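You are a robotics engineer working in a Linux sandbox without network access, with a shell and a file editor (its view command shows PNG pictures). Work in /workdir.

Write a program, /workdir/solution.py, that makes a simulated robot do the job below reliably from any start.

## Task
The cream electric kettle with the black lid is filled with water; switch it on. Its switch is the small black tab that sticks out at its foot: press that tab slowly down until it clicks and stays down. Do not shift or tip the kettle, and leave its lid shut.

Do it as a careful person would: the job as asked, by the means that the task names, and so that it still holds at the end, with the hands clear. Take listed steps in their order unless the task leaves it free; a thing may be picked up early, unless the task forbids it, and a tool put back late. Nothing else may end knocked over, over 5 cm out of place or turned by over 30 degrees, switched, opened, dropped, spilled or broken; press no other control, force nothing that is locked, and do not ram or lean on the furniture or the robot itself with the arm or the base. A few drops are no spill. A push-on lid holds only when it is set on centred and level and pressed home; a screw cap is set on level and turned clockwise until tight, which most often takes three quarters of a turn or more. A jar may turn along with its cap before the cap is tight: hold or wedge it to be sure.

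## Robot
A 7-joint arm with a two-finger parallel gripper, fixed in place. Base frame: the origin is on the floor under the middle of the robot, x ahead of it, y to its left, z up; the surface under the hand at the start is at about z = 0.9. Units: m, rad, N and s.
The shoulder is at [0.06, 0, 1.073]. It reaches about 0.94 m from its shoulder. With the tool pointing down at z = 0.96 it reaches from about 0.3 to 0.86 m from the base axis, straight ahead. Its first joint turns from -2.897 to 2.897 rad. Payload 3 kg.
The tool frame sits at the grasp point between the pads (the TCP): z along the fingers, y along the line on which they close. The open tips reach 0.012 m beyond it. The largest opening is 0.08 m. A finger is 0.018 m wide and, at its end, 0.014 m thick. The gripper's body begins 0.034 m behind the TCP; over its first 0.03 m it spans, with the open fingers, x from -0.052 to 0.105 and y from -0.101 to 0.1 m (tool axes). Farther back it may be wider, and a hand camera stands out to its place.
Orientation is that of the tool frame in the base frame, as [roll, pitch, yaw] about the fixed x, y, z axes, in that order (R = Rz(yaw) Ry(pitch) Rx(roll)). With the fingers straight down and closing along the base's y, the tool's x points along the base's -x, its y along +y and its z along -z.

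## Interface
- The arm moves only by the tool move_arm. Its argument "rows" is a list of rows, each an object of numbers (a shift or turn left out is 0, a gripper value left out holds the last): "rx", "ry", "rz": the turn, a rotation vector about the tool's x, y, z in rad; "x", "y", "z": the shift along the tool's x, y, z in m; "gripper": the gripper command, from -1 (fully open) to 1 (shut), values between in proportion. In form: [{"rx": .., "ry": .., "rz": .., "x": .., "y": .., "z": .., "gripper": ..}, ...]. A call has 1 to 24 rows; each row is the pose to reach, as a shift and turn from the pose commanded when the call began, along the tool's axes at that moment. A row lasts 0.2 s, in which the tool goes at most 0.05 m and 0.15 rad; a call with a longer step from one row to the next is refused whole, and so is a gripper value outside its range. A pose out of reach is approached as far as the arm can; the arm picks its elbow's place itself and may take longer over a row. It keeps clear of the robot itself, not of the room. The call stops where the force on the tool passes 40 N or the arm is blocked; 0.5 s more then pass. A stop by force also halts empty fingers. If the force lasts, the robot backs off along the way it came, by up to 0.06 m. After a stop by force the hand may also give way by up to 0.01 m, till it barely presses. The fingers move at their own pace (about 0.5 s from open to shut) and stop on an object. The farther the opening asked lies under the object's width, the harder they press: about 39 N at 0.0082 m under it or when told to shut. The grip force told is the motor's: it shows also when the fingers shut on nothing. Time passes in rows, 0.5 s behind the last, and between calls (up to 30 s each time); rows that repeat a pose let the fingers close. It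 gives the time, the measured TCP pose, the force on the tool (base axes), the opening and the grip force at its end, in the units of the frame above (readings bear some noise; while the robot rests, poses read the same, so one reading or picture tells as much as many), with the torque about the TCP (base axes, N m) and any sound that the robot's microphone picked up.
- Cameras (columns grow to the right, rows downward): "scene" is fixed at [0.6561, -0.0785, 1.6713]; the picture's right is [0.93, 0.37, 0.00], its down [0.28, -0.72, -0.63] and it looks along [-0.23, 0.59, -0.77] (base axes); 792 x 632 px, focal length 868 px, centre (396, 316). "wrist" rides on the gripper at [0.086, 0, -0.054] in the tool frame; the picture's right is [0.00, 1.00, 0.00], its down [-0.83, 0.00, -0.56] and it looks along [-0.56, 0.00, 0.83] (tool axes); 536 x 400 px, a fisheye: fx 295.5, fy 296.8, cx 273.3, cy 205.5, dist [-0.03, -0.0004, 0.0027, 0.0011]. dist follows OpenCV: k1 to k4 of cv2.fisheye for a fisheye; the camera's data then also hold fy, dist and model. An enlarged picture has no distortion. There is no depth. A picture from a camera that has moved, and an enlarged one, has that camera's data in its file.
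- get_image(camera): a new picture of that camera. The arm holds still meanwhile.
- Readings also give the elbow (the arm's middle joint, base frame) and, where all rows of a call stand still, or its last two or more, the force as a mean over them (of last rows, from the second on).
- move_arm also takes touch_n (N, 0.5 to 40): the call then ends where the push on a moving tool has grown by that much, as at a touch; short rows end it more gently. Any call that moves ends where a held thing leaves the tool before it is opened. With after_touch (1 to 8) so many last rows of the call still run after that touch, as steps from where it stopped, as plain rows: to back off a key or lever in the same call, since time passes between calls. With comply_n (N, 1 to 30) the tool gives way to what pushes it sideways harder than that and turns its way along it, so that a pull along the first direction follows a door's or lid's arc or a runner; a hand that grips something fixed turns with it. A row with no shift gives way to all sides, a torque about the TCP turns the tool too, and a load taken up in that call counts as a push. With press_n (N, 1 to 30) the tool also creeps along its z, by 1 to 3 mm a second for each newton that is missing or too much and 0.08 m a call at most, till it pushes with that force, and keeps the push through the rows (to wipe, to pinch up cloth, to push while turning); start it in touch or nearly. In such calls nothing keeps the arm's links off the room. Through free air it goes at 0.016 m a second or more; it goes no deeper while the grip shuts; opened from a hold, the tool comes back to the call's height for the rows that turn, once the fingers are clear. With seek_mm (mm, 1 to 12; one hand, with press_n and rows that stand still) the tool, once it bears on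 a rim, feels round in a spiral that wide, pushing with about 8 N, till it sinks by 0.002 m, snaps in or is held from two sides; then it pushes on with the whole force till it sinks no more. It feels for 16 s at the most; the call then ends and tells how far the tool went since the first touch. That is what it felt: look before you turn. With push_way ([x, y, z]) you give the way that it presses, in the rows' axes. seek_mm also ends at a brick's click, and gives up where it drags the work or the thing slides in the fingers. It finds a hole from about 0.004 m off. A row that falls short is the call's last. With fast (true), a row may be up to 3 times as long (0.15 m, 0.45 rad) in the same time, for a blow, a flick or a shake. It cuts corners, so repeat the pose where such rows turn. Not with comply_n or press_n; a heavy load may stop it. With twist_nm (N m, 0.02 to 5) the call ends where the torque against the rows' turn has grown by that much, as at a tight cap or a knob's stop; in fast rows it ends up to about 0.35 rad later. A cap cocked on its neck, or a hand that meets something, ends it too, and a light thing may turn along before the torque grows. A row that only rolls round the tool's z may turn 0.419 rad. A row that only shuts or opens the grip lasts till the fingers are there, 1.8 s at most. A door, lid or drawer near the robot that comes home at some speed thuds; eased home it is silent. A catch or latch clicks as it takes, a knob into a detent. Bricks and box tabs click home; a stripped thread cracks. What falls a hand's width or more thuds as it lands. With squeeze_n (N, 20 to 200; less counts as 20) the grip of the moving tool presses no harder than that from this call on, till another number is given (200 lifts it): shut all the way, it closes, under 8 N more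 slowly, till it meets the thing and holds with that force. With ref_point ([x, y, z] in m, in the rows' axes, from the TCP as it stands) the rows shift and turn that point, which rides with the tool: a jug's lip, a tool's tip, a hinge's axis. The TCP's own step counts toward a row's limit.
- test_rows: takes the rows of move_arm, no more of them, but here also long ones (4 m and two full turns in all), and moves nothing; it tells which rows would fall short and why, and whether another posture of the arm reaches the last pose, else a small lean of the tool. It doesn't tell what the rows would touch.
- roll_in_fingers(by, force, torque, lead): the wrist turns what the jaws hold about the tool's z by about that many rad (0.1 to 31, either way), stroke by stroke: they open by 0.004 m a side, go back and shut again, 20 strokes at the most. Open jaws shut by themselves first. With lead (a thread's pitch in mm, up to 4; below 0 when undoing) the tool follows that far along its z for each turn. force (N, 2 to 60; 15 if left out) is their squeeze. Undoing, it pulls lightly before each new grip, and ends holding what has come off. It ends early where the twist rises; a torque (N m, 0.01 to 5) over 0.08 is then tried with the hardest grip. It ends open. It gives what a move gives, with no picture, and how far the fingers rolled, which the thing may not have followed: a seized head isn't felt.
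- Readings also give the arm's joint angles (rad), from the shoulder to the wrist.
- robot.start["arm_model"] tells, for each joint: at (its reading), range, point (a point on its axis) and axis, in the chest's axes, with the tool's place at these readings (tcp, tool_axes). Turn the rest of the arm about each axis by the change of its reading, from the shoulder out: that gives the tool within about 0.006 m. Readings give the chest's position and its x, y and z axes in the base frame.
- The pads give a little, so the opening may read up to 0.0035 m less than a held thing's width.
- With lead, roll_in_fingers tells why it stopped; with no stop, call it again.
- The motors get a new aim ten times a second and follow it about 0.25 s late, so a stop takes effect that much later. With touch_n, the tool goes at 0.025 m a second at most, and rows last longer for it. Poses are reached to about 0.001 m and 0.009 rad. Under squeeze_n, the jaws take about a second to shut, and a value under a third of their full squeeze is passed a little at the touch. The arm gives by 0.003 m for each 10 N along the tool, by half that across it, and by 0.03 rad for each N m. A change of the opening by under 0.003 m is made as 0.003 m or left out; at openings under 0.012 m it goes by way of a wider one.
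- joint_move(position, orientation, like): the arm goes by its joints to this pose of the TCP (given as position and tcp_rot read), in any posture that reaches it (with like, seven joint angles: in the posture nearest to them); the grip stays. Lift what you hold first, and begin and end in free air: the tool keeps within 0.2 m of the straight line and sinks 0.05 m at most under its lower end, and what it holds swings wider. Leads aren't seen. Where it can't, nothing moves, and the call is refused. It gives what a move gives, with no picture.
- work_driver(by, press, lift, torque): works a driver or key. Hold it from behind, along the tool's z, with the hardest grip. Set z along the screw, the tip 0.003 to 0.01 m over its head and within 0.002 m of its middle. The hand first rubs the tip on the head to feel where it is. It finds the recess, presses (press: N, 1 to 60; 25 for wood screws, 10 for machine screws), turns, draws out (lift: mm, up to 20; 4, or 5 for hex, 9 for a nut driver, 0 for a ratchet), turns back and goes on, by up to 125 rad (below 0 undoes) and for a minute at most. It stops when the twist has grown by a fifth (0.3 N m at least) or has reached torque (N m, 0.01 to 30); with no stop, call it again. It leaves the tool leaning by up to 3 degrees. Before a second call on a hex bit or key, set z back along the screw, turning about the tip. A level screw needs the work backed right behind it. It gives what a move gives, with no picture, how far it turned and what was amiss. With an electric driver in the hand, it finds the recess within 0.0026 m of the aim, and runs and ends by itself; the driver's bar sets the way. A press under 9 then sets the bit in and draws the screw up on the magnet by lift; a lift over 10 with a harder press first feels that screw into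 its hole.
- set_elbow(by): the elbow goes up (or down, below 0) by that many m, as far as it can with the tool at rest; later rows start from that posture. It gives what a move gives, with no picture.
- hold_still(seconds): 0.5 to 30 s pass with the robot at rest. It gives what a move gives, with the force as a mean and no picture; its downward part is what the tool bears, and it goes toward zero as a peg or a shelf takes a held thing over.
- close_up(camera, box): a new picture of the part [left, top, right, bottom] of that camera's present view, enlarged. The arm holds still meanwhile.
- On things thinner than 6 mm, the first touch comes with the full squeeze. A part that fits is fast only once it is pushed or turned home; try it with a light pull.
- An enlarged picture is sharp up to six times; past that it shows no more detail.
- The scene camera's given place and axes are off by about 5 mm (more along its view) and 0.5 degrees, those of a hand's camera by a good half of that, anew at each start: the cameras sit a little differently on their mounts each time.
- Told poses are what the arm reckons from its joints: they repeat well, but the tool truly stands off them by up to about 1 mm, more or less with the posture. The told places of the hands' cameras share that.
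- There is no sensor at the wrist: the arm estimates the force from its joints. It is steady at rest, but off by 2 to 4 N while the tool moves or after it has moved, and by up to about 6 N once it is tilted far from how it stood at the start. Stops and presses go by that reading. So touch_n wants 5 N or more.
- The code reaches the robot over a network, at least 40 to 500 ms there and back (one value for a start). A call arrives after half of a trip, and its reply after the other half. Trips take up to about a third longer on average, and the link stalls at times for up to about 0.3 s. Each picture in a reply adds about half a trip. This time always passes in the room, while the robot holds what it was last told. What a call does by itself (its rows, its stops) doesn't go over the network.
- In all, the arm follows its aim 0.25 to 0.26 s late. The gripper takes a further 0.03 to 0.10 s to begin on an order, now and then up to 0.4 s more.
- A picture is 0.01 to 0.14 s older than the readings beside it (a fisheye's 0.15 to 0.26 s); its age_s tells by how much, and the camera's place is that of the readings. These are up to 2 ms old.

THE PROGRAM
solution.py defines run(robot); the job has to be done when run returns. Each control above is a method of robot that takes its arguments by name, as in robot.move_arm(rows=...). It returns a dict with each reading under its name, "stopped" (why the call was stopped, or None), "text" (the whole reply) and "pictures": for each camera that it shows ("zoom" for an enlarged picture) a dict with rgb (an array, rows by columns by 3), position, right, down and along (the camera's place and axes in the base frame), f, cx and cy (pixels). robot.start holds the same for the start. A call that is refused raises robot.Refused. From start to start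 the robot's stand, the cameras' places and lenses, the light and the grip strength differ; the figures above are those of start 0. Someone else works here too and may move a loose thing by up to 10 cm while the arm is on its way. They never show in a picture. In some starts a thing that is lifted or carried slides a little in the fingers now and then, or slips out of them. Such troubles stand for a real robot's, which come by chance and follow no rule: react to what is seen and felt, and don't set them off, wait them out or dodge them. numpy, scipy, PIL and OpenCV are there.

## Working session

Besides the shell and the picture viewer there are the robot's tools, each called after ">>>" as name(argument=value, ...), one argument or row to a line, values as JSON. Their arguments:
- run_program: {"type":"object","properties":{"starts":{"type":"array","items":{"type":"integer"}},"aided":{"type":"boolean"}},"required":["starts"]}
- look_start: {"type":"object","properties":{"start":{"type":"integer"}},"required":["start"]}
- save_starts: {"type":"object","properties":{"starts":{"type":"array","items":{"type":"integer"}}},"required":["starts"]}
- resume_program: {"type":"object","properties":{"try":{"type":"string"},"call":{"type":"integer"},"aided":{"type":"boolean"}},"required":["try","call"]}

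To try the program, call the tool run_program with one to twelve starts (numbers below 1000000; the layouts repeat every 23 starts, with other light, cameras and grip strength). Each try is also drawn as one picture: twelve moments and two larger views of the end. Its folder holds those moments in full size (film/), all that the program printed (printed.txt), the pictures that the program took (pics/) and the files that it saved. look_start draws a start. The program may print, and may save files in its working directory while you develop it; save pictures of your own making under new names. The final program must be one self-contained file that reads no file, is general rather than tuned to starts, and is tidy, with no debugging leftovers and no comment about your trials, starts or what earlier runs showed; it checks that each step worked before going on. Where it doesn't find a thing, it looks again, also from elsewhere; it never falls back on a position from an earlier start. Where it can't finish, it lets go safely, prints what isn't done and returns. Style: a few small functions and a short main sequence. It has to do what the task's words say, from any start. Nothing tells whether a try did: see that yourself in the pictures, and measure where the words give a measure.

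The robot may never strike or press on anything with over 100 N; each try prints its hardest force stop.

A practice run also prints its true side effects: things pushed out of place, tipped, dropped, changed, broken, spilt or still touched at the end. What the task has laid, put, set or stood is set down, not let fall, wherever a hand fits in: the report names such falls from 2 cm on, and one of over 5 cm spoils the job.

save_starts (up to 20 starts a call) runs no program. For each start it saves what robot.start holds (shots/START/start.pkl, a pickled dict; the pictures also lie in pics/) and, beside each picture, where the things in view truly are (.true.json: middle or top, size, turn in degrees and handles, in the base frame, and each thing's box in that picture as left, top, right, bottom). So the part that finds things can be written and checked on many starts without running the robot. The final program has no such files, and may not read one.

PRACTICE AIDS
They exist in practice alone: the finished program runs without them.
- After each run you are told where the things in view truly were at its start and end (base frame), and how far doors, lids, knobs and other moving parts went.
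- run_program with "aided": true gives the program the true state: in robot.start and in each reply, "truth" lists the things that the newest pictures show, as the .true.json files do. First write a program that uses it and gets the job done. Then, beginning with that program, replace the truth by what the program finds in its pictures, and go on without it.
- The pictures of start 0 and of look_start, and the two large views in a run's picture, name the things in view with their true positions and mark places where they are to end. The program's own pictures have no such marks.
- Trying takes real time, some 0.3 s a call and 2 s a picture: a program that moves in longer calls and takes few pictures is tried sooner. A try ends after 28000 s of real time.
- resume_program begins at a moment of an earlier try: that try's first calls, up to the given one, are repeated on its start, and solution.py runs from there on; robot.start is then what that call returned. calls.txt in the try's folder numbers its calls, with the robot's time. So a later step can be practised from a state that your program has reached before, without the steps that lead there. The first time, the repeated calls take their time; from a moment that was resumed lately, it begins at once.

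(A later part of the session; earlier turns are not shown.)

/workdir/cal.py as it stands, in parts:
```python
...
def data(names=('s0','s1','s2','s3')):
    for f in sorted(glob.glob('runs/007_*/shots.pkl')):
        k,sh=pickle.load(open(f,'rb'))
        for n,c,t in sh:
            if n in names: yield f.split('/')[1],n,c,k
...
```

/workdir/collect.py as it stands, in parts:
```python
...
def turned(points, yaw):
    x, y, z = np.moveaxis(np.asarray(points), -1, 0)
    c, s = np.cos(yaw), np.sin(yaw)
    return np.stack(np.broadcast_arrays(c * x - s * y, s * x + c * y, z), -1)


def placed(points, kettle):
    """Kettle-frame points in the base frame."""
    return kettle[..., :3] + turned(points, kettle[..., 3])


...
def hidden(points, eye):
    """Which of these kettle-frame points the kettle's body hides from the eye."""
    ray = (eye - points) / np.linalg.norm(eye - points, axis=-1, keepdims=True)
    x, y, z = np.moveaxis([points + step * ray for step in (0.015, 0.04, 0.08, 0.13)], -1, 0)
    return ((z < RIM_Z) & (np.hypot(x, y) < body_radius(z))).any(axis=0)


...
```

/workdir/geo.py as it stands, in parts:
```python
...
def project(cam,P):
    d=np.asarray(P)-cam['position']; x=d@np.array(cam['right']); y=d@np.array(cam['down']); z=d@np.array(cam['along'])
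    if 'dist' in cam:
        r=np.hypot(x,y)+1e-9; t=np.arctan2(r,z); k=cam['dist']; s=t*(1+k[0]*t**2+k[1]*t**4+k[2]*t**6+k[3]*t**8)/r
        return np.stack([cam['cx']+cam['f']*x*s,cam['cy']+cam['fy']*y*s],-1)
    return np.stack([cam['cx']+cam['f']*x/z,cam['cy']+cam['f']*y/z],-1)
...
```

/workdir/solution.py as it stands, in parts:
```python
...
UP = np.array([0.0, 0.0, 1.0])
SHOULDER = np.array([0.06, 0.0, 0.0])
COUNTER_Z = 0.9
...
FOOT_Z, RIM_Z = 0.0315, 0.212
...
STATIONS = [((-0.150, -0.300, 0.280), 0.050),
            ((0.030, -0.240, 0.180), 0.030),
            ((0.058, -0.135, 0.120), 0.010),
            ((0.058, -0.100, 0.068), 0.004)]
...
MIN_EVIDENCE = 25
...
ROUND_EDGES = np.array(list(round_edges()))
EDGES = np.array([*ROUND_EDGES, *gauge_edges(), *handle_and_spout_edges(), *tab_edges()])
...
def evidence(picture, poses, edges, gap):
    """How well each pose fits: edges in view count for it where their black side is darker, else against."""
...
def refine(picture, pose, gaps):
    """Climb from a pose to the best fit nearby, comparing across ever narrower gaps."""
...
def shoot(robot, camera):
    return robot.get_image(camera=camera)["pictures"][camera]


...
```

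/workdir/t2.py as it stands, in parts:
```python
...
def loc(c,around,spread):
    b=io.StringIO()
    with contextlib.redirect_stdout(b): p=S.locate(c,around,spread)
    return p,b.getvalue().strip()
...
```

View /tmp/a.png

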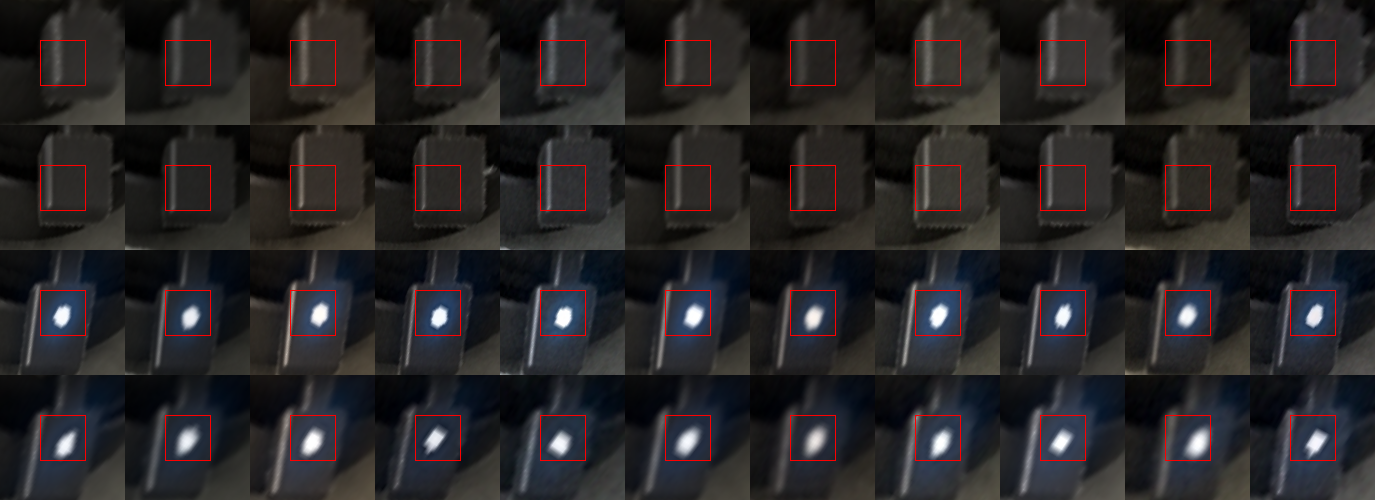

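```bash
cd /workdir && cat solution.py && ls
```

```text
"""Switch the electric kettle on: find it, come in low from the side, press its tab, check its lamp."""
import itertools

import numpy as np
from scipy.ndimage import map_coordinates, maximum_filter
from scipy.spatial.transform import Rotation

UP = np.array([0.0, 0.0, 1.0])
SHOULDER = np.array([0.06, 0.0, 0.0])
COUNTER_Z = 0.9

# A kettle pose is (x, y, z, yaw). Its frame: origin on the counter under its axis, x toward the handle.
FOOT_Z, RIM_Z = 0.0315, 0.212
GAUGE_ANGLE, TAB_ANGLE = np.radians([-100, -60])
LAMP_RADIUS, LAMP_Z = 0.108, 0.033

# Places of the TCP in the kettle's frame, from far to near, each with the shift of the kettle that
# is put up with there. They come down beside the kettle, clear of whatever hangs over it.
STATIONS = [((-0.150, -0.300, 0.280), 0.050),
            ((0.030, -0.240, 0.180), 0.030),
            ((0.058, -0.135, 0.120), 0.010),
            ((0.058, -0.100, 0.068), 0.004)]
LEAN = np.radians(30)          # keeps the gripper's body off the kettle
PRESS_STEP, PRESS_DEPTH = 0.0015, 0.028
PRESS_FORCES = (6, 8, 10)      # one per attempt, too little to tip the kettle
MIN_EVIDENCE = 25


class Setback(Exception):
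    """A step did not work."""


# ---- The kettle's shape, as edges: a point on the border of a black part, and the way into the black.

def outward(angle):
    return np.stack([np.cos(angle), np.sin(angle), np.zeros_like(angle)], -1)


def body_radius(z):
    return np.interp(z, [FOOT_Z, RIM_Z], [0.078, 0.062])


def round_edges():
    """The body's foot, the base and the lid, which look alike at any yaw."""
    for out in outward(np.radians(np.arange(0, 360, 10.0))):
        yield body_radius(FOOT_Z) * out + FOOT_Z * UP, -UP
        yield 0.091 * out, 0.7 * (UP - out)
        yield 0.060 * out + RIM_Z * UP, -out


def gauge_edges():
    """The water gauge: a dark panel with a paler strip down its left half."""
    for z, (along, way) in itertools.product(np.linspace(0.056, 0.156, 10), ((-0.012, 1), (0.001, 1), (0.012, -1))):
        out = outward(GAUGE_ANGLE + along / body_radius(z))
        yield body_radius(z) * out + z * UP, way * np.cross(UP, out)
    for along, (z, way) in itertools.product(np.linspace(-0.009, 0.009, 4), ((0.05, UP), (0.159, -UP))):
        yield body_radius(z) * outward(GAUGE_ANGLE + along / body_radius(z)) + z * UP, way


def handle_and_spout_edges():
    middle = np.array([(0.075, 0.193), (0.090, 0.194), (0.106, 0.192), (0.120, 0.180), (0.125, 0.160), (0.126, 0.140),
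                       (0.127, 0.120), (0.128, 0.100), (0.128, 0.080), (0.118, 0.063), (0.103, 0.057), (0.090, 0.054)])
    for (x, z), (dx, dz) in zip(middle, np.gradient(middle, axis=0)):
        across = np.array([-dz, 0, dx]) / np.hypot(dx, dz), np.array([0, 1.0, 0])
        for way, side in itertools.product(across, (-1, 1)):
            yield [x, 0, z] - 0.011 * side * way, side * way
    for t, side in itertools.product(np.linspace(0, 1, 4), (-1, 1)):
        yield [-0.058 - 0.018 * t, side * (0.024 - 0.020 * t), RIM_Z], [0.75, -side * 0.66, 0]


def tab_edges():
    """The tab's stem, where it stands out against the cream body."""
    out, across = outward(TAB_ANGLE), outward(TAB_ANGLE + np.pi / 2)
    for t in np.linspace(-1, 1, 4):
        yield 0.078 * out + 0.004 * t * across + 0.039 * UP, -UP
        for side in (-1, 1):
            yield (0.081 + 0.002 * t) * out - 0.0055 * side * across + 0.038 * UP, side * across


ROUND_EDGES = np.array(list(round_edges()))
EDGES = np.array([*ROUND_EDGES, *gauge_edges(), *handle_and_spout_edges(), *tab_edges()])


# ---- Seeing

def turned(points, yaw):
    x, y, z = np.moveaxis(np.asarray(points), -1, 0)
    c, s = np.cos(yaw), np.sin(yaw)
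    return np.stack(np.broadcast_arrays(c * x - s * y, s * x + c * y, z), -1)


def placed(points, kettle):
    """Kettle-frame points in the base frame."""
    return kettle[..., :3] + turned(points, kettle[..., 3])


def sample(picture, image, points):
    """The image's values where the picture's camera sees these base-frame points; nan out of view."""
    x, y, z = ((points - picture["position"]) @ picture[axis] for axis in ("right", "down", "along"))
    scale = 1 / np.maximum(z, 1e-6)
    if "dist" in picture:
        r = np.hypot(x, y) + 1e-9
        t = np.arctan2(r, z)
        scale = t * np.polyval([*picture["dist"][::-1], 1], t * t) / r
    column = picture["cx"] + picture["f"] * x * scale
    row = picture["cy"] + picture.get("fy", picture["f"]) * y * scale
    return np.where(z > 0.02, map_coordinates(image, [row, column], order=1, cval=np.nan), np.nan)


def hidden(points, eye):
    """Which of these kettle-frame points the kettle's body hides from the eye."""
    ray = (eye - points) / np.linalg.norm(eye - points, axis=-1, keepdims=True)
    x, y, z = np.moveaxis([points + step * ray for step in (0.015, 0.04, 0.08, 0.13)], -1, 0)
    return ((z < RIM_Z) & (np.hypot(x, y) < body_radius(z))).any(axis=0)


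def evidence(picture, poses, edges, gap):
    """How well each pose fits: edges in view count for it where their black side is darker, else against."""
    grey = np.log(picture["rgb"][..., :2].mean(-1, dtype=np.float32) + 12)
    poses = poses[:, None]
    dark, light = (sample(picture, grey, placed(edges[:, 0] + g * edges[:, 1], poses)) for g in (gap, -gap))
    unseen = hidden(edges[:, 0], turned(picture["position"] - poses[..., :3], -poses[..., 3]))
    return np.nansum(np.where(unseen, 0, np.tanh(1.5 * (light - dark)) - 0.2), axis=1)


def refine(picture, pose, gaps):
    """Climb from a pose to the best fit nearby, comparing across ever narrower gaps."""
    steps = np.array(list(itertools.product((0, -1, 1), repeat=4))) * [1, 1, 1, 12] / 3
    for gap in gaps:
        for _ in range(20):
            best = np.argmax(evidence(picture, pose + gap * steps, EDGES, gap))
            if best == 0:
                break
            pose = pose + gap * steps[best]
    return pose


def locate(picture, around, spread):
    """The kettle's pose within spread of a place, or None if the picture doesn't show it clearly."""
    offsets = np.arange(-spread, spread, 0.01)
    grid = np.array([(around[0] + dx, around[1] + dy, COUNTER_Z, 0) for dx in offsets for dy in offsets])
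    score = np.concatenate([evidence(picture, part, ROUND_EDGES[::2], 0.008) for part in np.array_split(grid, 8)])
    peaks = maximum_filter(score.reshape(len(offsets), -1), 5).ravel() == score
    fits = []
    for spot in grid[np.argsort(-score * peaks)[:4]]:
        poses = spot + np.outer(np.radians(np.arange(0, 360, 3)), [0, 0, 0, 1])
        fits.append(refine(picture, poses[np.argmax(evidence(picture, poses, EDGES, 0.008))], (0.008, 0.004)))
    scores = evidence(picture, np.array(fits), EDGES, 0.004)
    print("   ev", np.round(np.sort(scores)[::-1]))  # DEBUG
    return refine(picture, fits[np.argmax(scores)], (0.002, 0.001)) if scores.max() > MIN_EVIDENCE else None


def shoot(robot, camera):
    return robot.get_image(camera=camera)["pictures"][camera]


def lamp_is_lit(picture, kettle):
    """The tab's lamp shines blue-white while the tab is latched down."""
    offsets = np.arange(-0.009, 0.0091, 0.001)
    patch = LAMP_RADIUS * outward(TAB_ANGLE) + [(dx, dy, LAMP_Z) for dx in offsets for dy in offsets]
    red, blue = (sample(picture, picture["rgb"][..., i].astype(float), placed(patch, kettle)) for i in (0, 2))
    print("   lamp", np.sum(blue > 170), np.sum(blue > red + 25), blue.max())  # DEBUG
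    return np.sum(blue > 170) >= 8 and np.sum(blue > red + 25) >= 20


# ---- Moving

def leaning(azimuth, lean):
    """Tool axes with the fingers down and the wrist leaning toward azimuth; the camera looks back from there."""
    return Rotation.from_euler("xyz", [np.pi, lean, azimuth])


class Hand:
    """The shut gripper, with its last readings and the way that it came in by."""

    def __init__(self, robot):
        self.robot, self.reading, self.trail = robot, robot.start, []

    @property
    def position(self):
        return np.array(self.reading["position"])

    @property
    def axes(self):
        return Rotation.from_euler("xyz", self.reading["tcp_rot"])

    def follow(self, steps, **guard):
        rows = [dict(zip(("x", "y", "z", "rx", "ry", "rz"), map(float, step)), gripper=1.0) for step in steps]
        self.reading = self.robot.move_arm(rows=rows, **guard)
        print("  ", {k: v for k, v in self.reading.items() if k in ("clock", "position", "ft_force", "stopped", "elbow") or k not in self.robot.start and "allow" not in k and k not in ("truth", "mean force")})  # DEBUG
        return not self.reading["stopped"]

    def move(self, position, axes, **guard):
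        """Go straight to a pose and come to rest; tells whether it got there."""
        for _ in range(3):
            shift = self.axes.inv().apply(position - self.position)
            turn = (self.axes.inv() * axes).as_rotvec()
            count = int(max(np.linalg.norm(shift) / 0.03, np.linalg.norm(turn) / 0.12)) + 1
            shares = [min(row / count, 1) for row in range(1, count + 2)][:24]
            if not self.follow(np.outer(shares, [*shift, *turn]), **guard):
                return False
            if shares[-1] == 1:
                break
        return np.linalg.norm(position - self.position) < 0.006 and (self.axes.inv() * axes).magnitude() < 0.05

    def withdraw(self):
        """Go back out through the stations, as far as the second one."""
        for position, axes in self.trail[:0:-1]:
            self.move(position, axes)
        self.trail = []


# ---- The job

def find_kettle(hand):
    """Look from where the hand is, then with the hand drawn back and turned to each side."""
    azimuth = np.arctan2(*(hand.position - SHOULDER)[1::-1])
    perch = SHOULDER + 0.42 * outward(azimuth) + (COUNTER_Z + 0.32) * UP
    for turn in (None, 0.0, 1.1, -1.1):
        if turn is not None and not hand.move(perch, leaning(azimuth + np.pi + turn, np.radians(25))):
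            break
        for camera in ("scene", "wrist"):
            kettle = locate(shoot(hand.robot, camera), SHOULDER, 0.95)
            if kettle is not None:
                return kettle
    raise Setback("the kettle was not found")


def approach(hand, kettle, station, tolerance):
    """Go to a station and look again there; follow the kettle if it is not where it was thought to be."""
    guard = {"touch_n": 10} if np.hypot(*station[:2]) < 0.2 else {}
    for _ in range(4):
        goal = placed(station, kettle), leaning(kettle[3] - np.pi / 2, LEAN)
        if not hand.move(*goal, **guard):
            raise Setback("the hand was stopped on its way to the kettle")
        kettle = locate(shoot(hand.robot, "wrist"), kettle, 0.15)
        if kettle is None:
            raise Setback("the kettle was lost from view")
        print("   kettle", np.round(kettle, 4), "tab", np.round(placed(STATIONS[-1][0], kettle), 4))  # DEBUG
        if np.linalg.norm(placed(station, kettle) - goal[0]) < tolerance:
            hand.trail.append(goal)
            return kettle
    raise Setback("the kettle's place did not settle")


def press_tab(hand, force):
    """Creep straight down until the tab clicks, or bears that force."""
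    rest = hand.reading["ft_force"][2]
    step = [*hand.axes.inv().apply(-PRESS_STEP * UP), 0, 0, 0]
    for _ in range(round(PRESS_DEPTH / PRESS_STEP)):
        free = hand.follow([step], touch_n=force)
        if "click" in str(hand.reading.get("heard")) or not free or hand.reading["ft_force"][2] - rest > force:
            return


def check_switched_on(robot, kettle):
    """With the hand away, the tab has to stay down, which its lamp shows."""
    robot.hold_still(seconds=1)
    picture = shoot(robot, "wrist")
    if not lamp_is_lit(picture, refine(picture, kettle, (0.004, 0.002))):
        raise Setback("the tab's lamp is not lit")


def run(robot):
    hand = Hand(robot)
    for force in PRESS_FORCES:
        try:
            kettle = find_kettle(hand)
            for station, tolerance in STATIONS:
                kettle = approach(hand, kettle, station, tolerance)
            press_tab(hand, force)
            hand.withdraw()
            check_switched_on(robot, kettle)
            print("The kettle is on: its tab stays down and its lamp is lit.")
            return
        except (Setback, robot.Refused) as setback:
            print(f"Setback: {setback}.")
            hand.withdraw()
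    print("Not done: the kettle could not be seen to be switched on.")
cal.py
collect.py
geo.py
main_v1.py
mont.py
ov.py
pics
runs
shots
solution.py
start0
t1.py
t2.py
tab.py
vision.py
```

```bash
cd /workdir && cat geo.py cal.py t2.py t1.py && ls runs
```

```text
import numpy as np, pickle, json, cv2
from PIL import Image
def project(cam,P):
    d=np.asarray(P)-cam['position']; x=d@np.array(cam['right']); y=d@np.array(cam['down']); z=d@np.array(cam['along'])
    if 'dist' in cam:
        r=np.hypot(x,y)+1e-9; t=np.arctan2(r,z); k=cam['dist']; s=t*(1+k[0]*t**2+k[1]*t**4+k[2]*t**6+k[3]*t**8)/r
        return np.stack([cam['cx']+cam['f']*x*s,cam['cy']+cam['fy']*y*s],-1)
    return np.stack([cam['cx']+cam['f']*x/z,cam['cy']+cam['f']*y/z],-1)
def load(p):
    c=json.load(open(p+'.json')); c={k:(np.array(v) if isinstance(v,list) else v) for k,v in c.items()}; c['rgb']=np.array(Image.open(p+'.png').convert('RGB')); return c
def ortho(cam,o,u,v,ru,rv,res=0.0003,grid=0.01):
    a=np.arange(ru[0],ru[1],res); b=np.arange(rv[1],rv[0],-res)
    P=np.array(o)+a[None,:,None]*np.array(u)+b[:,None,None]*np.array(v)
    uv=project(cam,P).astype(np.float32)
    im=cv2.remap(cam['rgb'],uv[...,0],uv[...,1],cv2.INTER_CUBIC)
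    im=(255*(im/255.)**0.6).astype(np.uint8)
    ov=im.copy()
    for g in np.arange(np.ceil(ru[0]/grid),ru[1]/grid):
        x=int(round((g*grid-ru[0])/res)); cv2.line(ov,(x,0),(x,im.shape[0]),(255,0,0),1); cv2.putText(im,'%d'%round(g*grid*1000),(x+1,10),0,0.33,(255,255,0))
    for g in np.arange(np.ceil(rv[0]/grid),rv[1]/grid):
        y=int(round((rv[1]-g*grid)/res)); cv2.line(ov,(0,y),(im.shape[1],y),(255,0,0),1); cv2.putText(im,'%d'%round(g*grid*1000),(1,y-1),0,0.33,(255,255,0))
    return cv2.addWeighted(im,0.75,ov,0.25,0)
def truth(s):
    for c in ('scene','wrist'):
        for t in json.load(open(f'shots/{s}/pics/000_{c}.true.json'))['things']:
            if t['name']=='kettle switch': return truth_from(t)
def truth_from(t):
    a=np.round(np.degrees(np.arctan2(t['axis'][1],t['axis'][0]))/15)*15-90; a=np.radians(a); r=np.array([np.cos(a),np.sin(a)])
    c=((np.array(t['centre'][:2])-0.112*r)+(np.array(t['handles'][0][:2])-0.1165*r)+(np.array(t['pivot'][:2])-0.0725*r))/3
    return np.array([c[0],c[1],0.9,a+np.radians(60)])
def Rz(a): return np.array([[np.cos(a),-np.sin(a),0],[np.sin(a),np.cos(a),0],[0,0,1]])
def start(s): return pickle.load(open(f'shots/{s}/start.pkl','rb'))
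import glob,warnings,io,contextlib; warnings.simplefilter('ignore')
from geo import *
import solution as S
def data(names=('s0','s1','s2','s3')):
    for f in sorted(glob.glob('runs/007_*/shots.pkl')):
        k,sh=pickle.load(open(f,'rb'))
        for n,c,t in sh:
            if n in names: yield f.split('/')[1],n,c,k
def offsets(c,pose):
    E=S.EDGES; g=np.log(c['rgb'][...,:2].mean(-1,dtype=np.float32)+12); ts=np.arange(-0.004,0.0041,0.00025)
    P=lambda t:S.sample(c,g,S.placed(E[:,0][None]+t[:,None,None]*E[:,1][None],pose))
    d=np.nan_to_num(P(ts-0.001)-P(ts+0.001)); i=d.argmax(0); ok=(d.max(0)>0.25)&(i>0)&(i<len(ts)-1)&~S.hidden(E[:,0],S.turned(c['position']-pose[:3],-pose[3]))
    return np.where(ok,ts[i],np.nan)*1000
def report(O):
    O=np.array(O); m=np.where(np.isfinite(O).sum(0)>=len(O)/6,np.nanmedian(O,0),np.nan); np.set_printoptions(precision=1,suppress=True,linewidth=200,nanstr='.')
    print('foot',m[0:108:3][16:]);print('base',m[1:108:3][16:]);print('lid',m[2:108:3])
    print('gauge',m[108:138].reshape(-1,3).T,m[138:146].reshape(-1,2).T); print('handle',m[146:194].reshape(-1,4).T);print('spout',m[194:202]);print('stem',m[202:].reshape(-1,3).T)
if __name__=='__main__':
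    O=[];O2=[];R={}
    for f,n,c,k in data():
        p=S.refine(c,k,(0.003,0.002,0.001)); O.append(offsets(c,k));O2.append(offsets(c,p))
        e=S.turned(S.placed(S.STATIONS[-1][0],p)-S.placed(S.STATIONS[-1][0],k),-k[3])*1000
        R.setdefault(n,[]).append([*S.turned(p[:3]-k[:3],-k[3])*1000,np.degrees(p[3]-k[3]),*e])
    print('AT TRUTH');report(O);print('AT FIT');report(O2)
    for n,r in R.items(): print(n,'mean',np.mean(r,0),'sd',np.std(r,0))
from cal import *
import sys,re
def loc(c,around,spread):
    b=io.StringIO()
    with contextlib.redirect_stdout(b): p=S.locate(c,around,spread)
    return p,b.getvalue().strip()
if __name__=='__main__':
  np.set_printoptions(precision=1,suppress=True,linewidth=200)
  rng=np.random.default_rng(0);R={}
  for f,n,c,k in data():
    for j in range(3):
        p,ev=loc(c,k[:2]+rng.uniform(-.1,.1,2),0.15)
        if p is None: print(f,n,'NONE',ev);continue
        e=S.turned(S.placed(S.STATIONS[-1][0],p)-S.placed(S.STATIONS[-1][0],k),-k[3])*1000;dy=np.degrees((p[3]-k[3]+np.pi)%(2*np.pi)-np.pi)
        v=[float(x) for x in re.findall(r'-?\d+',ev)]
        R.setdefault(n,[]).append([dy,*e,v[0],v[1]])
        if abs(dy)>3 or abs(e).max()>8: print(f,n,round(dy,1),e,ev)
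  for n,r in R.items(): print(n,'mean',np.mean(r,0),'sd',np.std(r,0),'min',np.min(r,0),'max',np.max(r,0))
import sys,time,warnings; warnings.simplefilter('ignore')
from geo import *; import vision as V
for s in range(int(sys.argv[1]),int(sys.argv[2])):
    d=start(s);T=truth(s);out=[]
    for c in ('scene','wrist'):
        t=time.time();p,m,n,ev=V.locate(d['pictures'][c],(0,0),0.95);e=p-T;e[3]=np.degrees((e[3]+np.pi)%(2*np.pi)-np.pi)/1000
        out.append(f"{c} {np.round(e*1000).astype(int)} m={m:.2f} n={n} ev={np.round(np.sort(ev)[::-1]).astype(int)} {time.time()-t:.1f}s")
    print(s,' | '.join(out),flush=True)
003_start0
004_start0
005_start2
006_start2
007_start11
007_start15
007_start17
007_start19
007_start23
007_start25
007_start28
007_start3
007_start32
007_start36
007_start4
007_start6
008_start15
```

```bash
cd /workdir && python - <<'E'
import re
s=open('solution.py').read()
old=s[s.index('def locate('):s.index('def shoot(')]
new='''def fit_at(picture, pose):
    """The best pose near a spot: all yaws are tried, and tried again once the place is better known."""
    for gaps in ((0.008, 0.004), (0.004,)):
        poses = pose + np.outer(np.radians(np.arange(0, 360, 2)), [0, 0, 0, 1])
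        pose = refine(picture, poses[np.argmax(evidence(picture, poses, EDGES, gaps[0]))], gaps)
    return pose


def locate(picture, around, spread):
    """The kettle's pose within spread of a place, or None if the picture doesn't show it clearly."""
    offsets = np.arange(-spread, spread, 0.01)
    grid = np.array([(around[0] + dx, around[1] + dy, COUNTER_Z, 0) for dx in offsets for dy in offsets])
    score = np.concatenate([evidence(picture, part, ROUND_EDGES[::2], 0.008) for part in np.array_split(grid, 8)])
    peaks = maximum_filter(score.reshape(len(offsets), -1), 3).ravel() == score
    fits = np.array([fit_at(picture, spot) for spot in grid[np.argsort(-score * peaks)[:6]]])
    scores = evidence(picture, fits, EDGES, 0.004)
    print("   ev", np.round(np.sort(scores)[::-1]))  # DEBUG
    return refine(picture, fits[np.argmax(scores)], (0.002, 0.001)) if scores.max() > MIN_EVIDENCE else None


'''
s=s.replace(old,new)
open('solution.py','w').write(s)
E
time python t2.py; nproc
```

```text
007_start11 s3 -4.2 [-4.6 -3.8  6. ] ev [39. 39.  8.  7.  6.  3.]
007_start11 s3 -4.4 [-4.8 -4.   6. ] ev [39. 11. 10. 10.  8.  7.]
007_start11 s3 -4.5 [-5.1 -3.8  6. ] ev [39. 11.  9.  9.  7.  5.]
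007_start19 s1 -4.6 [ -2.  -12.9   4.3] ev [29.  4.  3.  1. -2. -4.]
007_start19 s3 -3.8 [-5.9 -3.3  0. ] ev [39.  9.  9.  6.  5. -0.]
007_start19 s3 -3.7 [-5.9 -3.1 -0. ] ev [39.  9.  8.  7.  6. -0.]
007_start23 s3 -2.1 [-9.2 -0.8  0.7] ev [39.  8.  7.  7.  6.  1.]
007_start25 s1 -2.0 [  0.5 -11.    1. ] ev [52.  8.  4.  1. -4. -5.]
007_start25 s1 -2.1 [  0.4 -11.    1. ] ev [51.  6.  4.  1. -0. -3.]
007_start25 s2 -1.0 [  2.6 -10.4   0.7] ev [54. 13.  8.  7.  7.  6.]
007_start25 s2 -1.3 [ 2.2 -9.8  0.3] ev [54. 15. 14. 11.  9.  9.]
007_start25 s3 -1.1 [ 2.4 -8.5 -2. ] ev [38.  9.  7.  6.  4.  2.]
007_start25 s3 -1.1 [ 2.3 -8.4 -2. ] ev [39.  8.  7.  6.  6.  1.]
007_start25 s3 -1.1 [ 2.3 -8.5 -2. ] ev [40.  6.  6.  6.  4.  2.]
007_start28 s3 -4.0 [-6.8  2.9 -3. ] ev [37.  8.  7.  5.  5.  1.]
007_start36 s1 -2.1 [ -2.9 -10.1   3.7] ev [51. 15.  4.  3. -0. -4.]
007_start4 s1 8.2 [20.  -0.1  0.3] ev [ 27.   2.  -2.  -4. -10. -10.]
007_start4 s1 8.2 [19.8 -0.3  0.3] ev [28.  2.  2. -2. -3. -4.]
s0 mean [-1.  -1.1 -0.8 -0.4 76.9 36.7] sd [ 0.3  2.2  3.3  2.4  2.1 28.9] min [-1.7 -5.6 -7.5 -3.7 74.   4. ] max [-0.4  1.7  5.4  5.7 82.  78. ]
s1 mean [ 0.5  1.  -2.6  1.3 50.8 12.5] sd [ 2.3  5.4  4.1  2.5  7.8 15. ] min [ -4.6  -7.3 -12.9  -3.   27.    2. ] max [ 8.2 20.   3.9  7.3 57.  53. ]
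s2 mean [ 0.3  0.3 -1.5  0.8 54.3 16.1] sd [0.7 2.1 3.7 2.8 1.4 7.8] min [ -1.3  -2.7 -10.4  -3.7  50.    7. ] max [ 1.6  3.7  5.9  7.3 56.  56. ]
s3 mean [-0.1 -0.2 -2.1  0.5 38.8 11. ] sd [2.1 3.7 3.1 2.4 1.5 7.5] min [-4.5 -9.2 -8.5 -3.  36.   6. ] max [ 1.8  4.7  3.   6.  41.  40. ]
2
real	1m42.879s
user	1m39.521s
sys	0m3.194s
```

```bash
cd /workdir && cat > t3.py <<'E'
from cal import *
from t2 import loc
np.set_printoptions(precision=1,suppress=True,linewidth=200)
ims=[]
def draw(c,p,col,im):
    E=S.EDGES; h=S.hidden(E[:,0],S.turned(c['position']-p[:3],-p[3]))
    for u in project(c,S.placed(E[~h,0],p)):
        cv2.circle(im,(int(u[0]*2+.5),int(u[1]*2+.5)),2,col,-1)
for f,n,c,k in data():
    if (f,n) in (('007_start11','s3'),('007_start4','s1'),('007_start19','s1'),('007_start28','s3')):
        rng=np.random.default_rng(0)
        best=None
        for j in range(6):
            p,ev=loc(c,k[:2]+rng.uniform(-.1,.1,2),0.15)
            if p is not None and (best is None or abs(np.sin((p[3]-k[3])/2))>abs(np.sin((best[3]-k[3])/2))): best=p
        q=S.refine(c,k,(0.004,0.002,0.001))
        for nm,x in (('found',best),('from truth',q)):
            print(f,n,nm,(x[:3]-k[:3])*1000,np.degrees(x[3]-k[3])%360,[S.evidence(c,x[None],S.EDGES,g).round(1) for g in (0.008,0.004,0.002,0.001)])
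        im=cv2.resize(c['rgb'],None,fx=2,fy=2,interpolation=cv2.INTER_CUBIC); draw(c,best,(255,0,0),im); draw(c,q,(0,255,0),im); ims.append(im)
Image.fromarray(np.vstack([np.hstack(ims[:2]),np.hstack(ims[2:])])).save('pics/t3.png')
E
python t3.py
```

```text
007_start11 s3 found [-5.3  4.9 -4. ] 353.06264806247094 [array([23.], dtype=float32), array([19.8], dtype=float32), array([12.5], dtype=float32), array([6.5], dtype=float32)]
007_start11 s3 from truth [ 4.  -2.3  7.3] 0.916732472209318 [array([38.1], dtype=float32), array([35.2], dtype=float32), array([32.3], dtype=float32), array([24.6], dtype=float32)]
007_start19 s1 found [ 2.7 -4.4  2.3] 1.062648062470964 [array([51.], dtype=float32), array([48.7], dtype=float32), array([43.], dtype=float32), array([27.3], dtype=float32)]
007_start19 s1 from truth [ 3.  -4.3  2.3] 0.916732472209318 [array([50.9], dtype=float32), array([49.3], dtype=float32), array([43.2], dtype=float32), array([27.3], dtype=float32)]
007_start28 s3 found [-4.3  4.7 -3. ] 356.08326752779067 [array([36.4], dtype=float32), array([33.5], dtype=float32), array([21.5], dtype=float32), array([13.6], dtype=float32)]
007_start28 s3 from truth [-2.   0.  -1.7] 1.1459155902616476 [array([39.9], dtype=float32), array([33.2], dtype=float32), array([30.3], dtype=float32), array([21.9], dtype=float32)]
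007_start4 s1 found [ 4.4 -6.4  2.3] 1.0000000000000013 [array([50.9], dtype=float32), array([46.4], dtype=float32), array([40.9], dtype=float32), array([21.6], dtype=float32)]
007_start4 s1 from truth [ 4.3 -6.3  2.3] 0.916732472209318 [array([50.8], dtype=float32), array([46.5], dtype=float32), array([40.9], dtype=float32), array([21.7], dtype=float32)]
```

View /workdir/pics/t3.png

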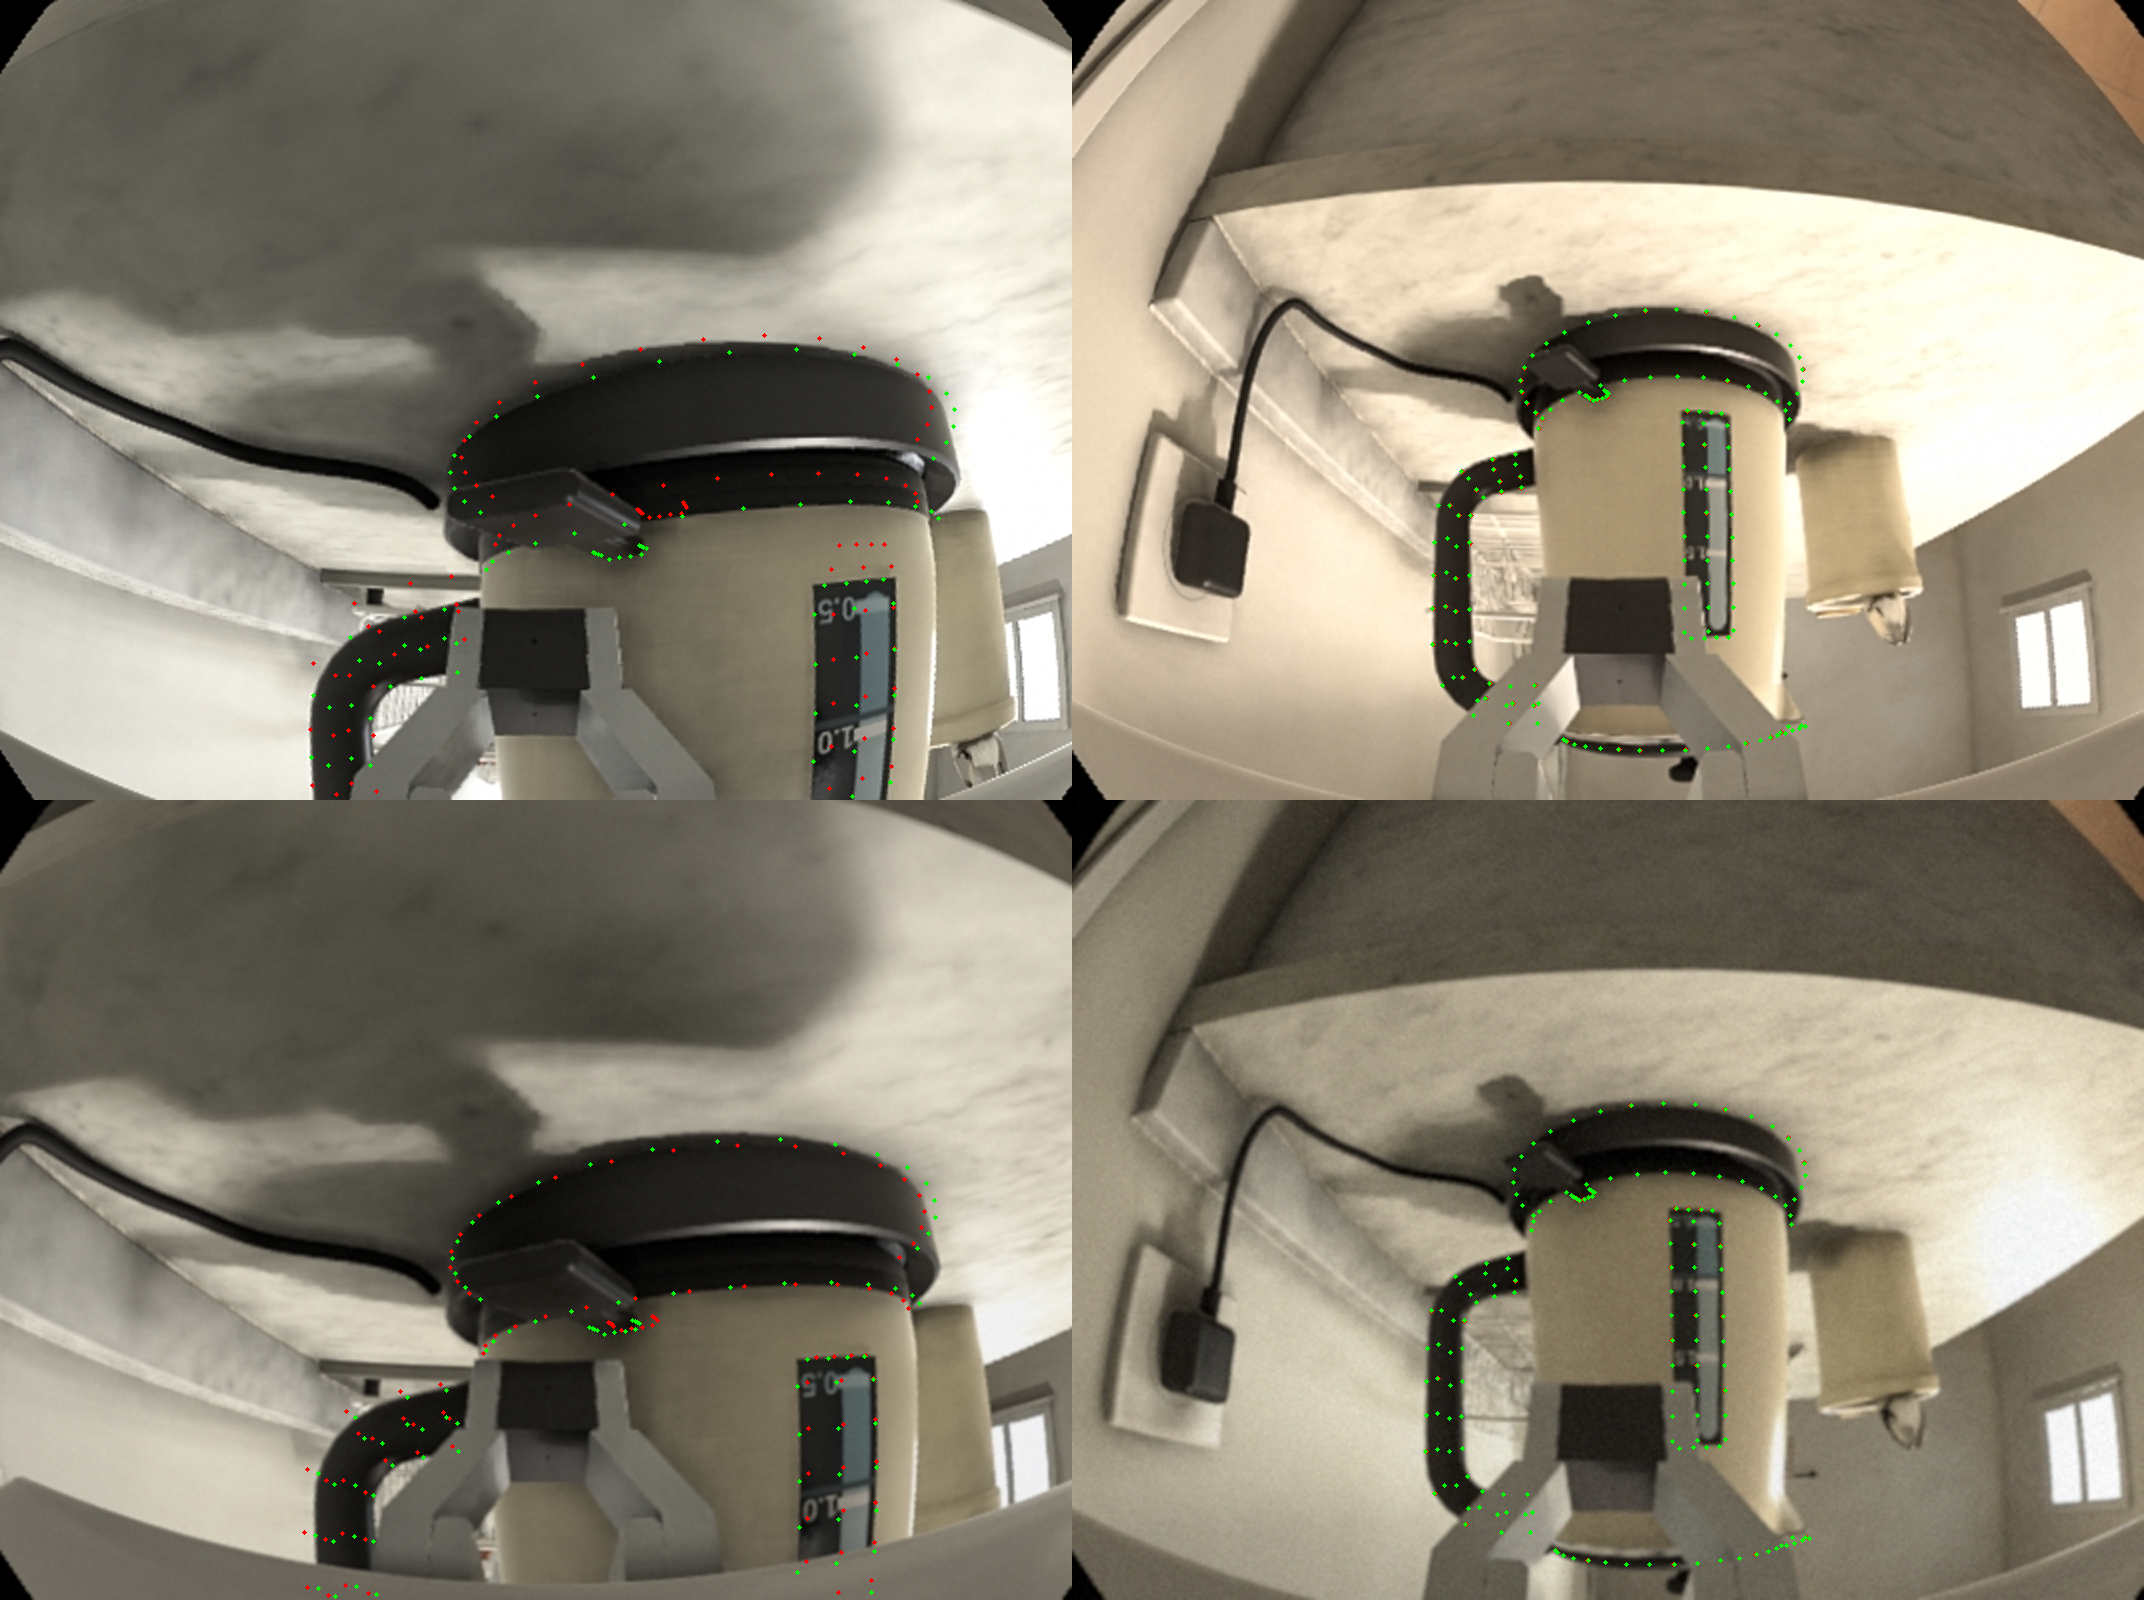

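```bash
cd /workdir && python - <<'E'
s=open('solution.py').read()
old=s[s.index('def fit_at('):s.index('def shoot(')]
new='''def rough_poses(picture, around, spread):
    """The likeliest spots on the counter within spread of a place, each with its likeliest yaw."""
    offsets = np.arange(-spread, spread, 0.01)
    grid = np.array([(around[0] + dx, around[1] + dy, COUNTER_Z, 0) for dx in offsets for dy in offsets])
    score = np.concatenate([evidence(picture, part, ROUND_EDGES[::2], 0.008) for part in np.array_split(grid, 8)])
    peaks = maximum_filter(score.reshape(len(offsets), -1), 3).ravel() == score
    for spot in grid[np.argsort(-score * peaks)[:6]]:
        poses = spot + np.outer(np.radians(np.arange(0, 360, 3)), YAW)
        yield refine(picture, poses[np.argmax(evidence(picture, poses, EDGES, 0.008))], (0.008,))


def best_fit(picture, seeds):
    fits = np.array([refine(picture, seed, (0.004, 0.002)) for seed in seeds])
    scores = (evidence(picture, fits, EDGES, 0.004) + evidence(picture, fits, EDGES, 0.002)) / 2
    print("   ev", np.round(np.sort(scores)[::-1]))  # DEBUG
    return fits[np.argmax(scores)], scores.max()


def locate(picture, guess, spread):
    """The kettle's pose within spread of a guess, or None if the picture doesn't show it clearly."""
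    pose, _ = best_fit(picture, [guess, *rough_poses(picture, guess, spread)])
    pose, score = best_fit(picture, pose + np.outer(np.radians([-10, -5, 0, 5, 10]), YAW))
    return refine(picture, pose, (0.001,)) if score > MIN_EVIDENCE else None


'''
s=s.replace(old,new)
s=s.replace('''SHOULDER = np.array([0.06, 0.0, 0.0])
COUNTER_Z = 0.9
''','''SHOULDER = np.array([0.06, 0.0, 0.0])
COUNTER_Z = 0.9
''').replace('''FOOT_Z, RIM_Z''','''YAW = np.array([0.0, 0.0, 0.0, 1.0])
FOOT_Z, RIM_Z''',1)
s=s.replace('locate(shoot(hand.robot, camera), SHOULDER, 0.95)','locate(shoot(hand.robot, camera), np.append(SHOULDER + COUNTER_Z * UP, 0), 0.95)')
open('solution.py','w').write(s)
E
cat > t2.py <<'E'
from cal import *
import sys,re
def loc(c,around,spread):
    b=io.StringIO()
    with contextlib.redirect_stdout(b): p=S.locate(c,around,spread)
    return p,b.getvalue().strip().replace('\n',' ')
if __name__=='__main__':
  np.set_printoptions(precision=1,suppress=True,linewidth=200)
  rng=np.random.default_rng(0);R={}
  far=sys.argv[1]=='far'
  for f,n,c,k in data():
    for j in range(3):
        g=k+(np.array([*rng.uniform(-.1,.1,2),0,rng.uniform(-.3,.3)]) if far else rng.normal(0,1,4)*[.004,.004,.003,.03])
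        p,ev=loc(c,g,0.15)
        if p is None: print(f,n,'NONE',ev);continue
        e=S.turned(S.placed(S.STATIONS[-1][0],p)-S.placed(S.STATIONS[-1][0],k),-k[3])*1000;dy=np.degrees((p[3]-k[3]+np.pi)%(2*np.pi)-np.pi)
        v=[float(x) for x in re.findall(r'-?\d+',ev)]
        R.setdefault(n,[]).append([dy,*e,v[7]])
        if abs(dy)>3 or abs(e).max()>8: print(f,n,round(dy,1),e,ev)
  for n,r in R.items(): print(n,'mean',np.mean(r,0),'sd',np.std(r,0),'min',np.min(r,0),'max',np.max(r,0))
E
(python t2.py far > pics/far.txt &  python t2.py near > pics/near.txt; wait); cat pics/far.txt; echo; cat pics/near.txt
```

```text
007_start25 s3 -1.1 [ 2.4 -8.5 -2. ] ev [33.  3.  3.  1. -1. -2. -8.]    ev [33. 33. 32. 19. 15.]
007_start25 s3 -1.1 [ 2.4 -8.6 -2. ] ev [34.  7.  3.  2.  2. -3. -4.]    ev [34. 33. 32. 19. 13.]
007_start25 s3 -1.1 [ 2.3 -8.6 -2. ] ev [ 33.   6.   4.   3.   2.  -1. -13.]    ev [33. 33. 33. 19. 15.]
007_start4 s2 -1.1 [  0.8 -10.2   4.7] ev [ 49.   9.   6.   1.   0.  -4. -10.]    ev [50. 50. 49. 14.  8.]
007_start4 s2 -1.2 [  0.8 -10.2   4.7] ev [ 50.  12.   9.   8.   2.   0. -14.]    ev [50. 50. 50. 16.  9.]
s0 mean [-1.  -1.1 -0.8 -0.4 67.1] sd [0.3 2.3 3.5 2.4 2.2] min [-1.6 -5.6 -7.9 -4.  64. ] max [-0.3  1.8  5.4  5.7 72. ]
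s1 mean [ 0.7  0.2 -2.5  1.4 48.7] sd [0.4 2.1 2.7 2.6 2.7] min [-0.1 -3.9 -6.8 -2.7 43. ] max [ 1.4  3.3  3.5  7.7 52. ]
s2 mean [ 0.3  0.2 -1.3  0.7 50.4] sd [0.6 2.1 3.6 3.1 1.4] min [ -1.2  -3.4 -10.2  -3.7  48. ] max [ 1.4  3.5  5.7  7.3 53. ]
s3 mean [ 1.   1.4 -2.1  0.8 34.2] sd [0.8 2.1 3.1 2.6 1.6] min [-1.1 -2.9 -8.6 -2.7 32. ] max [ 1.8  4.8  2.5  7.3 36. ]

007_start25 s3 -1.0 [ 2.6 -8.6 -2. ] ev [33. 33.  6.  3.  1. -1. -2.]    ev [33. 33. 32. 20. 14.]
007_start25 s3 -0.9 [ 2.8 -8.5 -2. ] ev [33. 33.  5.  5.  4.  3.  1.]    ev [33. 33. 32. 19. 14.]
007_start25 s3 -1.2 [ 2.2 -8.6 -2. ] ev [30. 30.  5.  4.  3.  1. -3.]    ev [33. 33. 31. 19. 15.]
s0 mean [-1.  -1.1 -0.9 -0.4 67.3] sd [0.3 2.3 3.3 2.3 2.3] min [-1.7 -5.9 -7.5 -3.9 64. ] max [-0.5  1.6  4.8  5.3 72. ]
s1 mean [ 0.6  0.1 -2.3  1.2 48. ] sd [0.8 2.2 2.6 2.9 3.7] min [-3.  -4.1 -7.  -5.3 36. ] max [ 1.4  3.4  3.   7.7 52. ]
s2 mean [ 0.4  0.5 -1.5  0.9 50.5] sd [0.6 2.1 2.9 2.7 1.3] min [-1.1 -3.5 -8.  -3.3 49. ] max [ 1.6  3.4  2.4  7.3 53. ]
s3 mean [ 1.   1.4 -2.1  0.8 34.2] sd [0.7 2.2 3.  2.7 1.7] min [-1.2 -2.7 -8.6 -2.9 32. ] max [ 1.7  4.9  3.   7.4 37. ]
```

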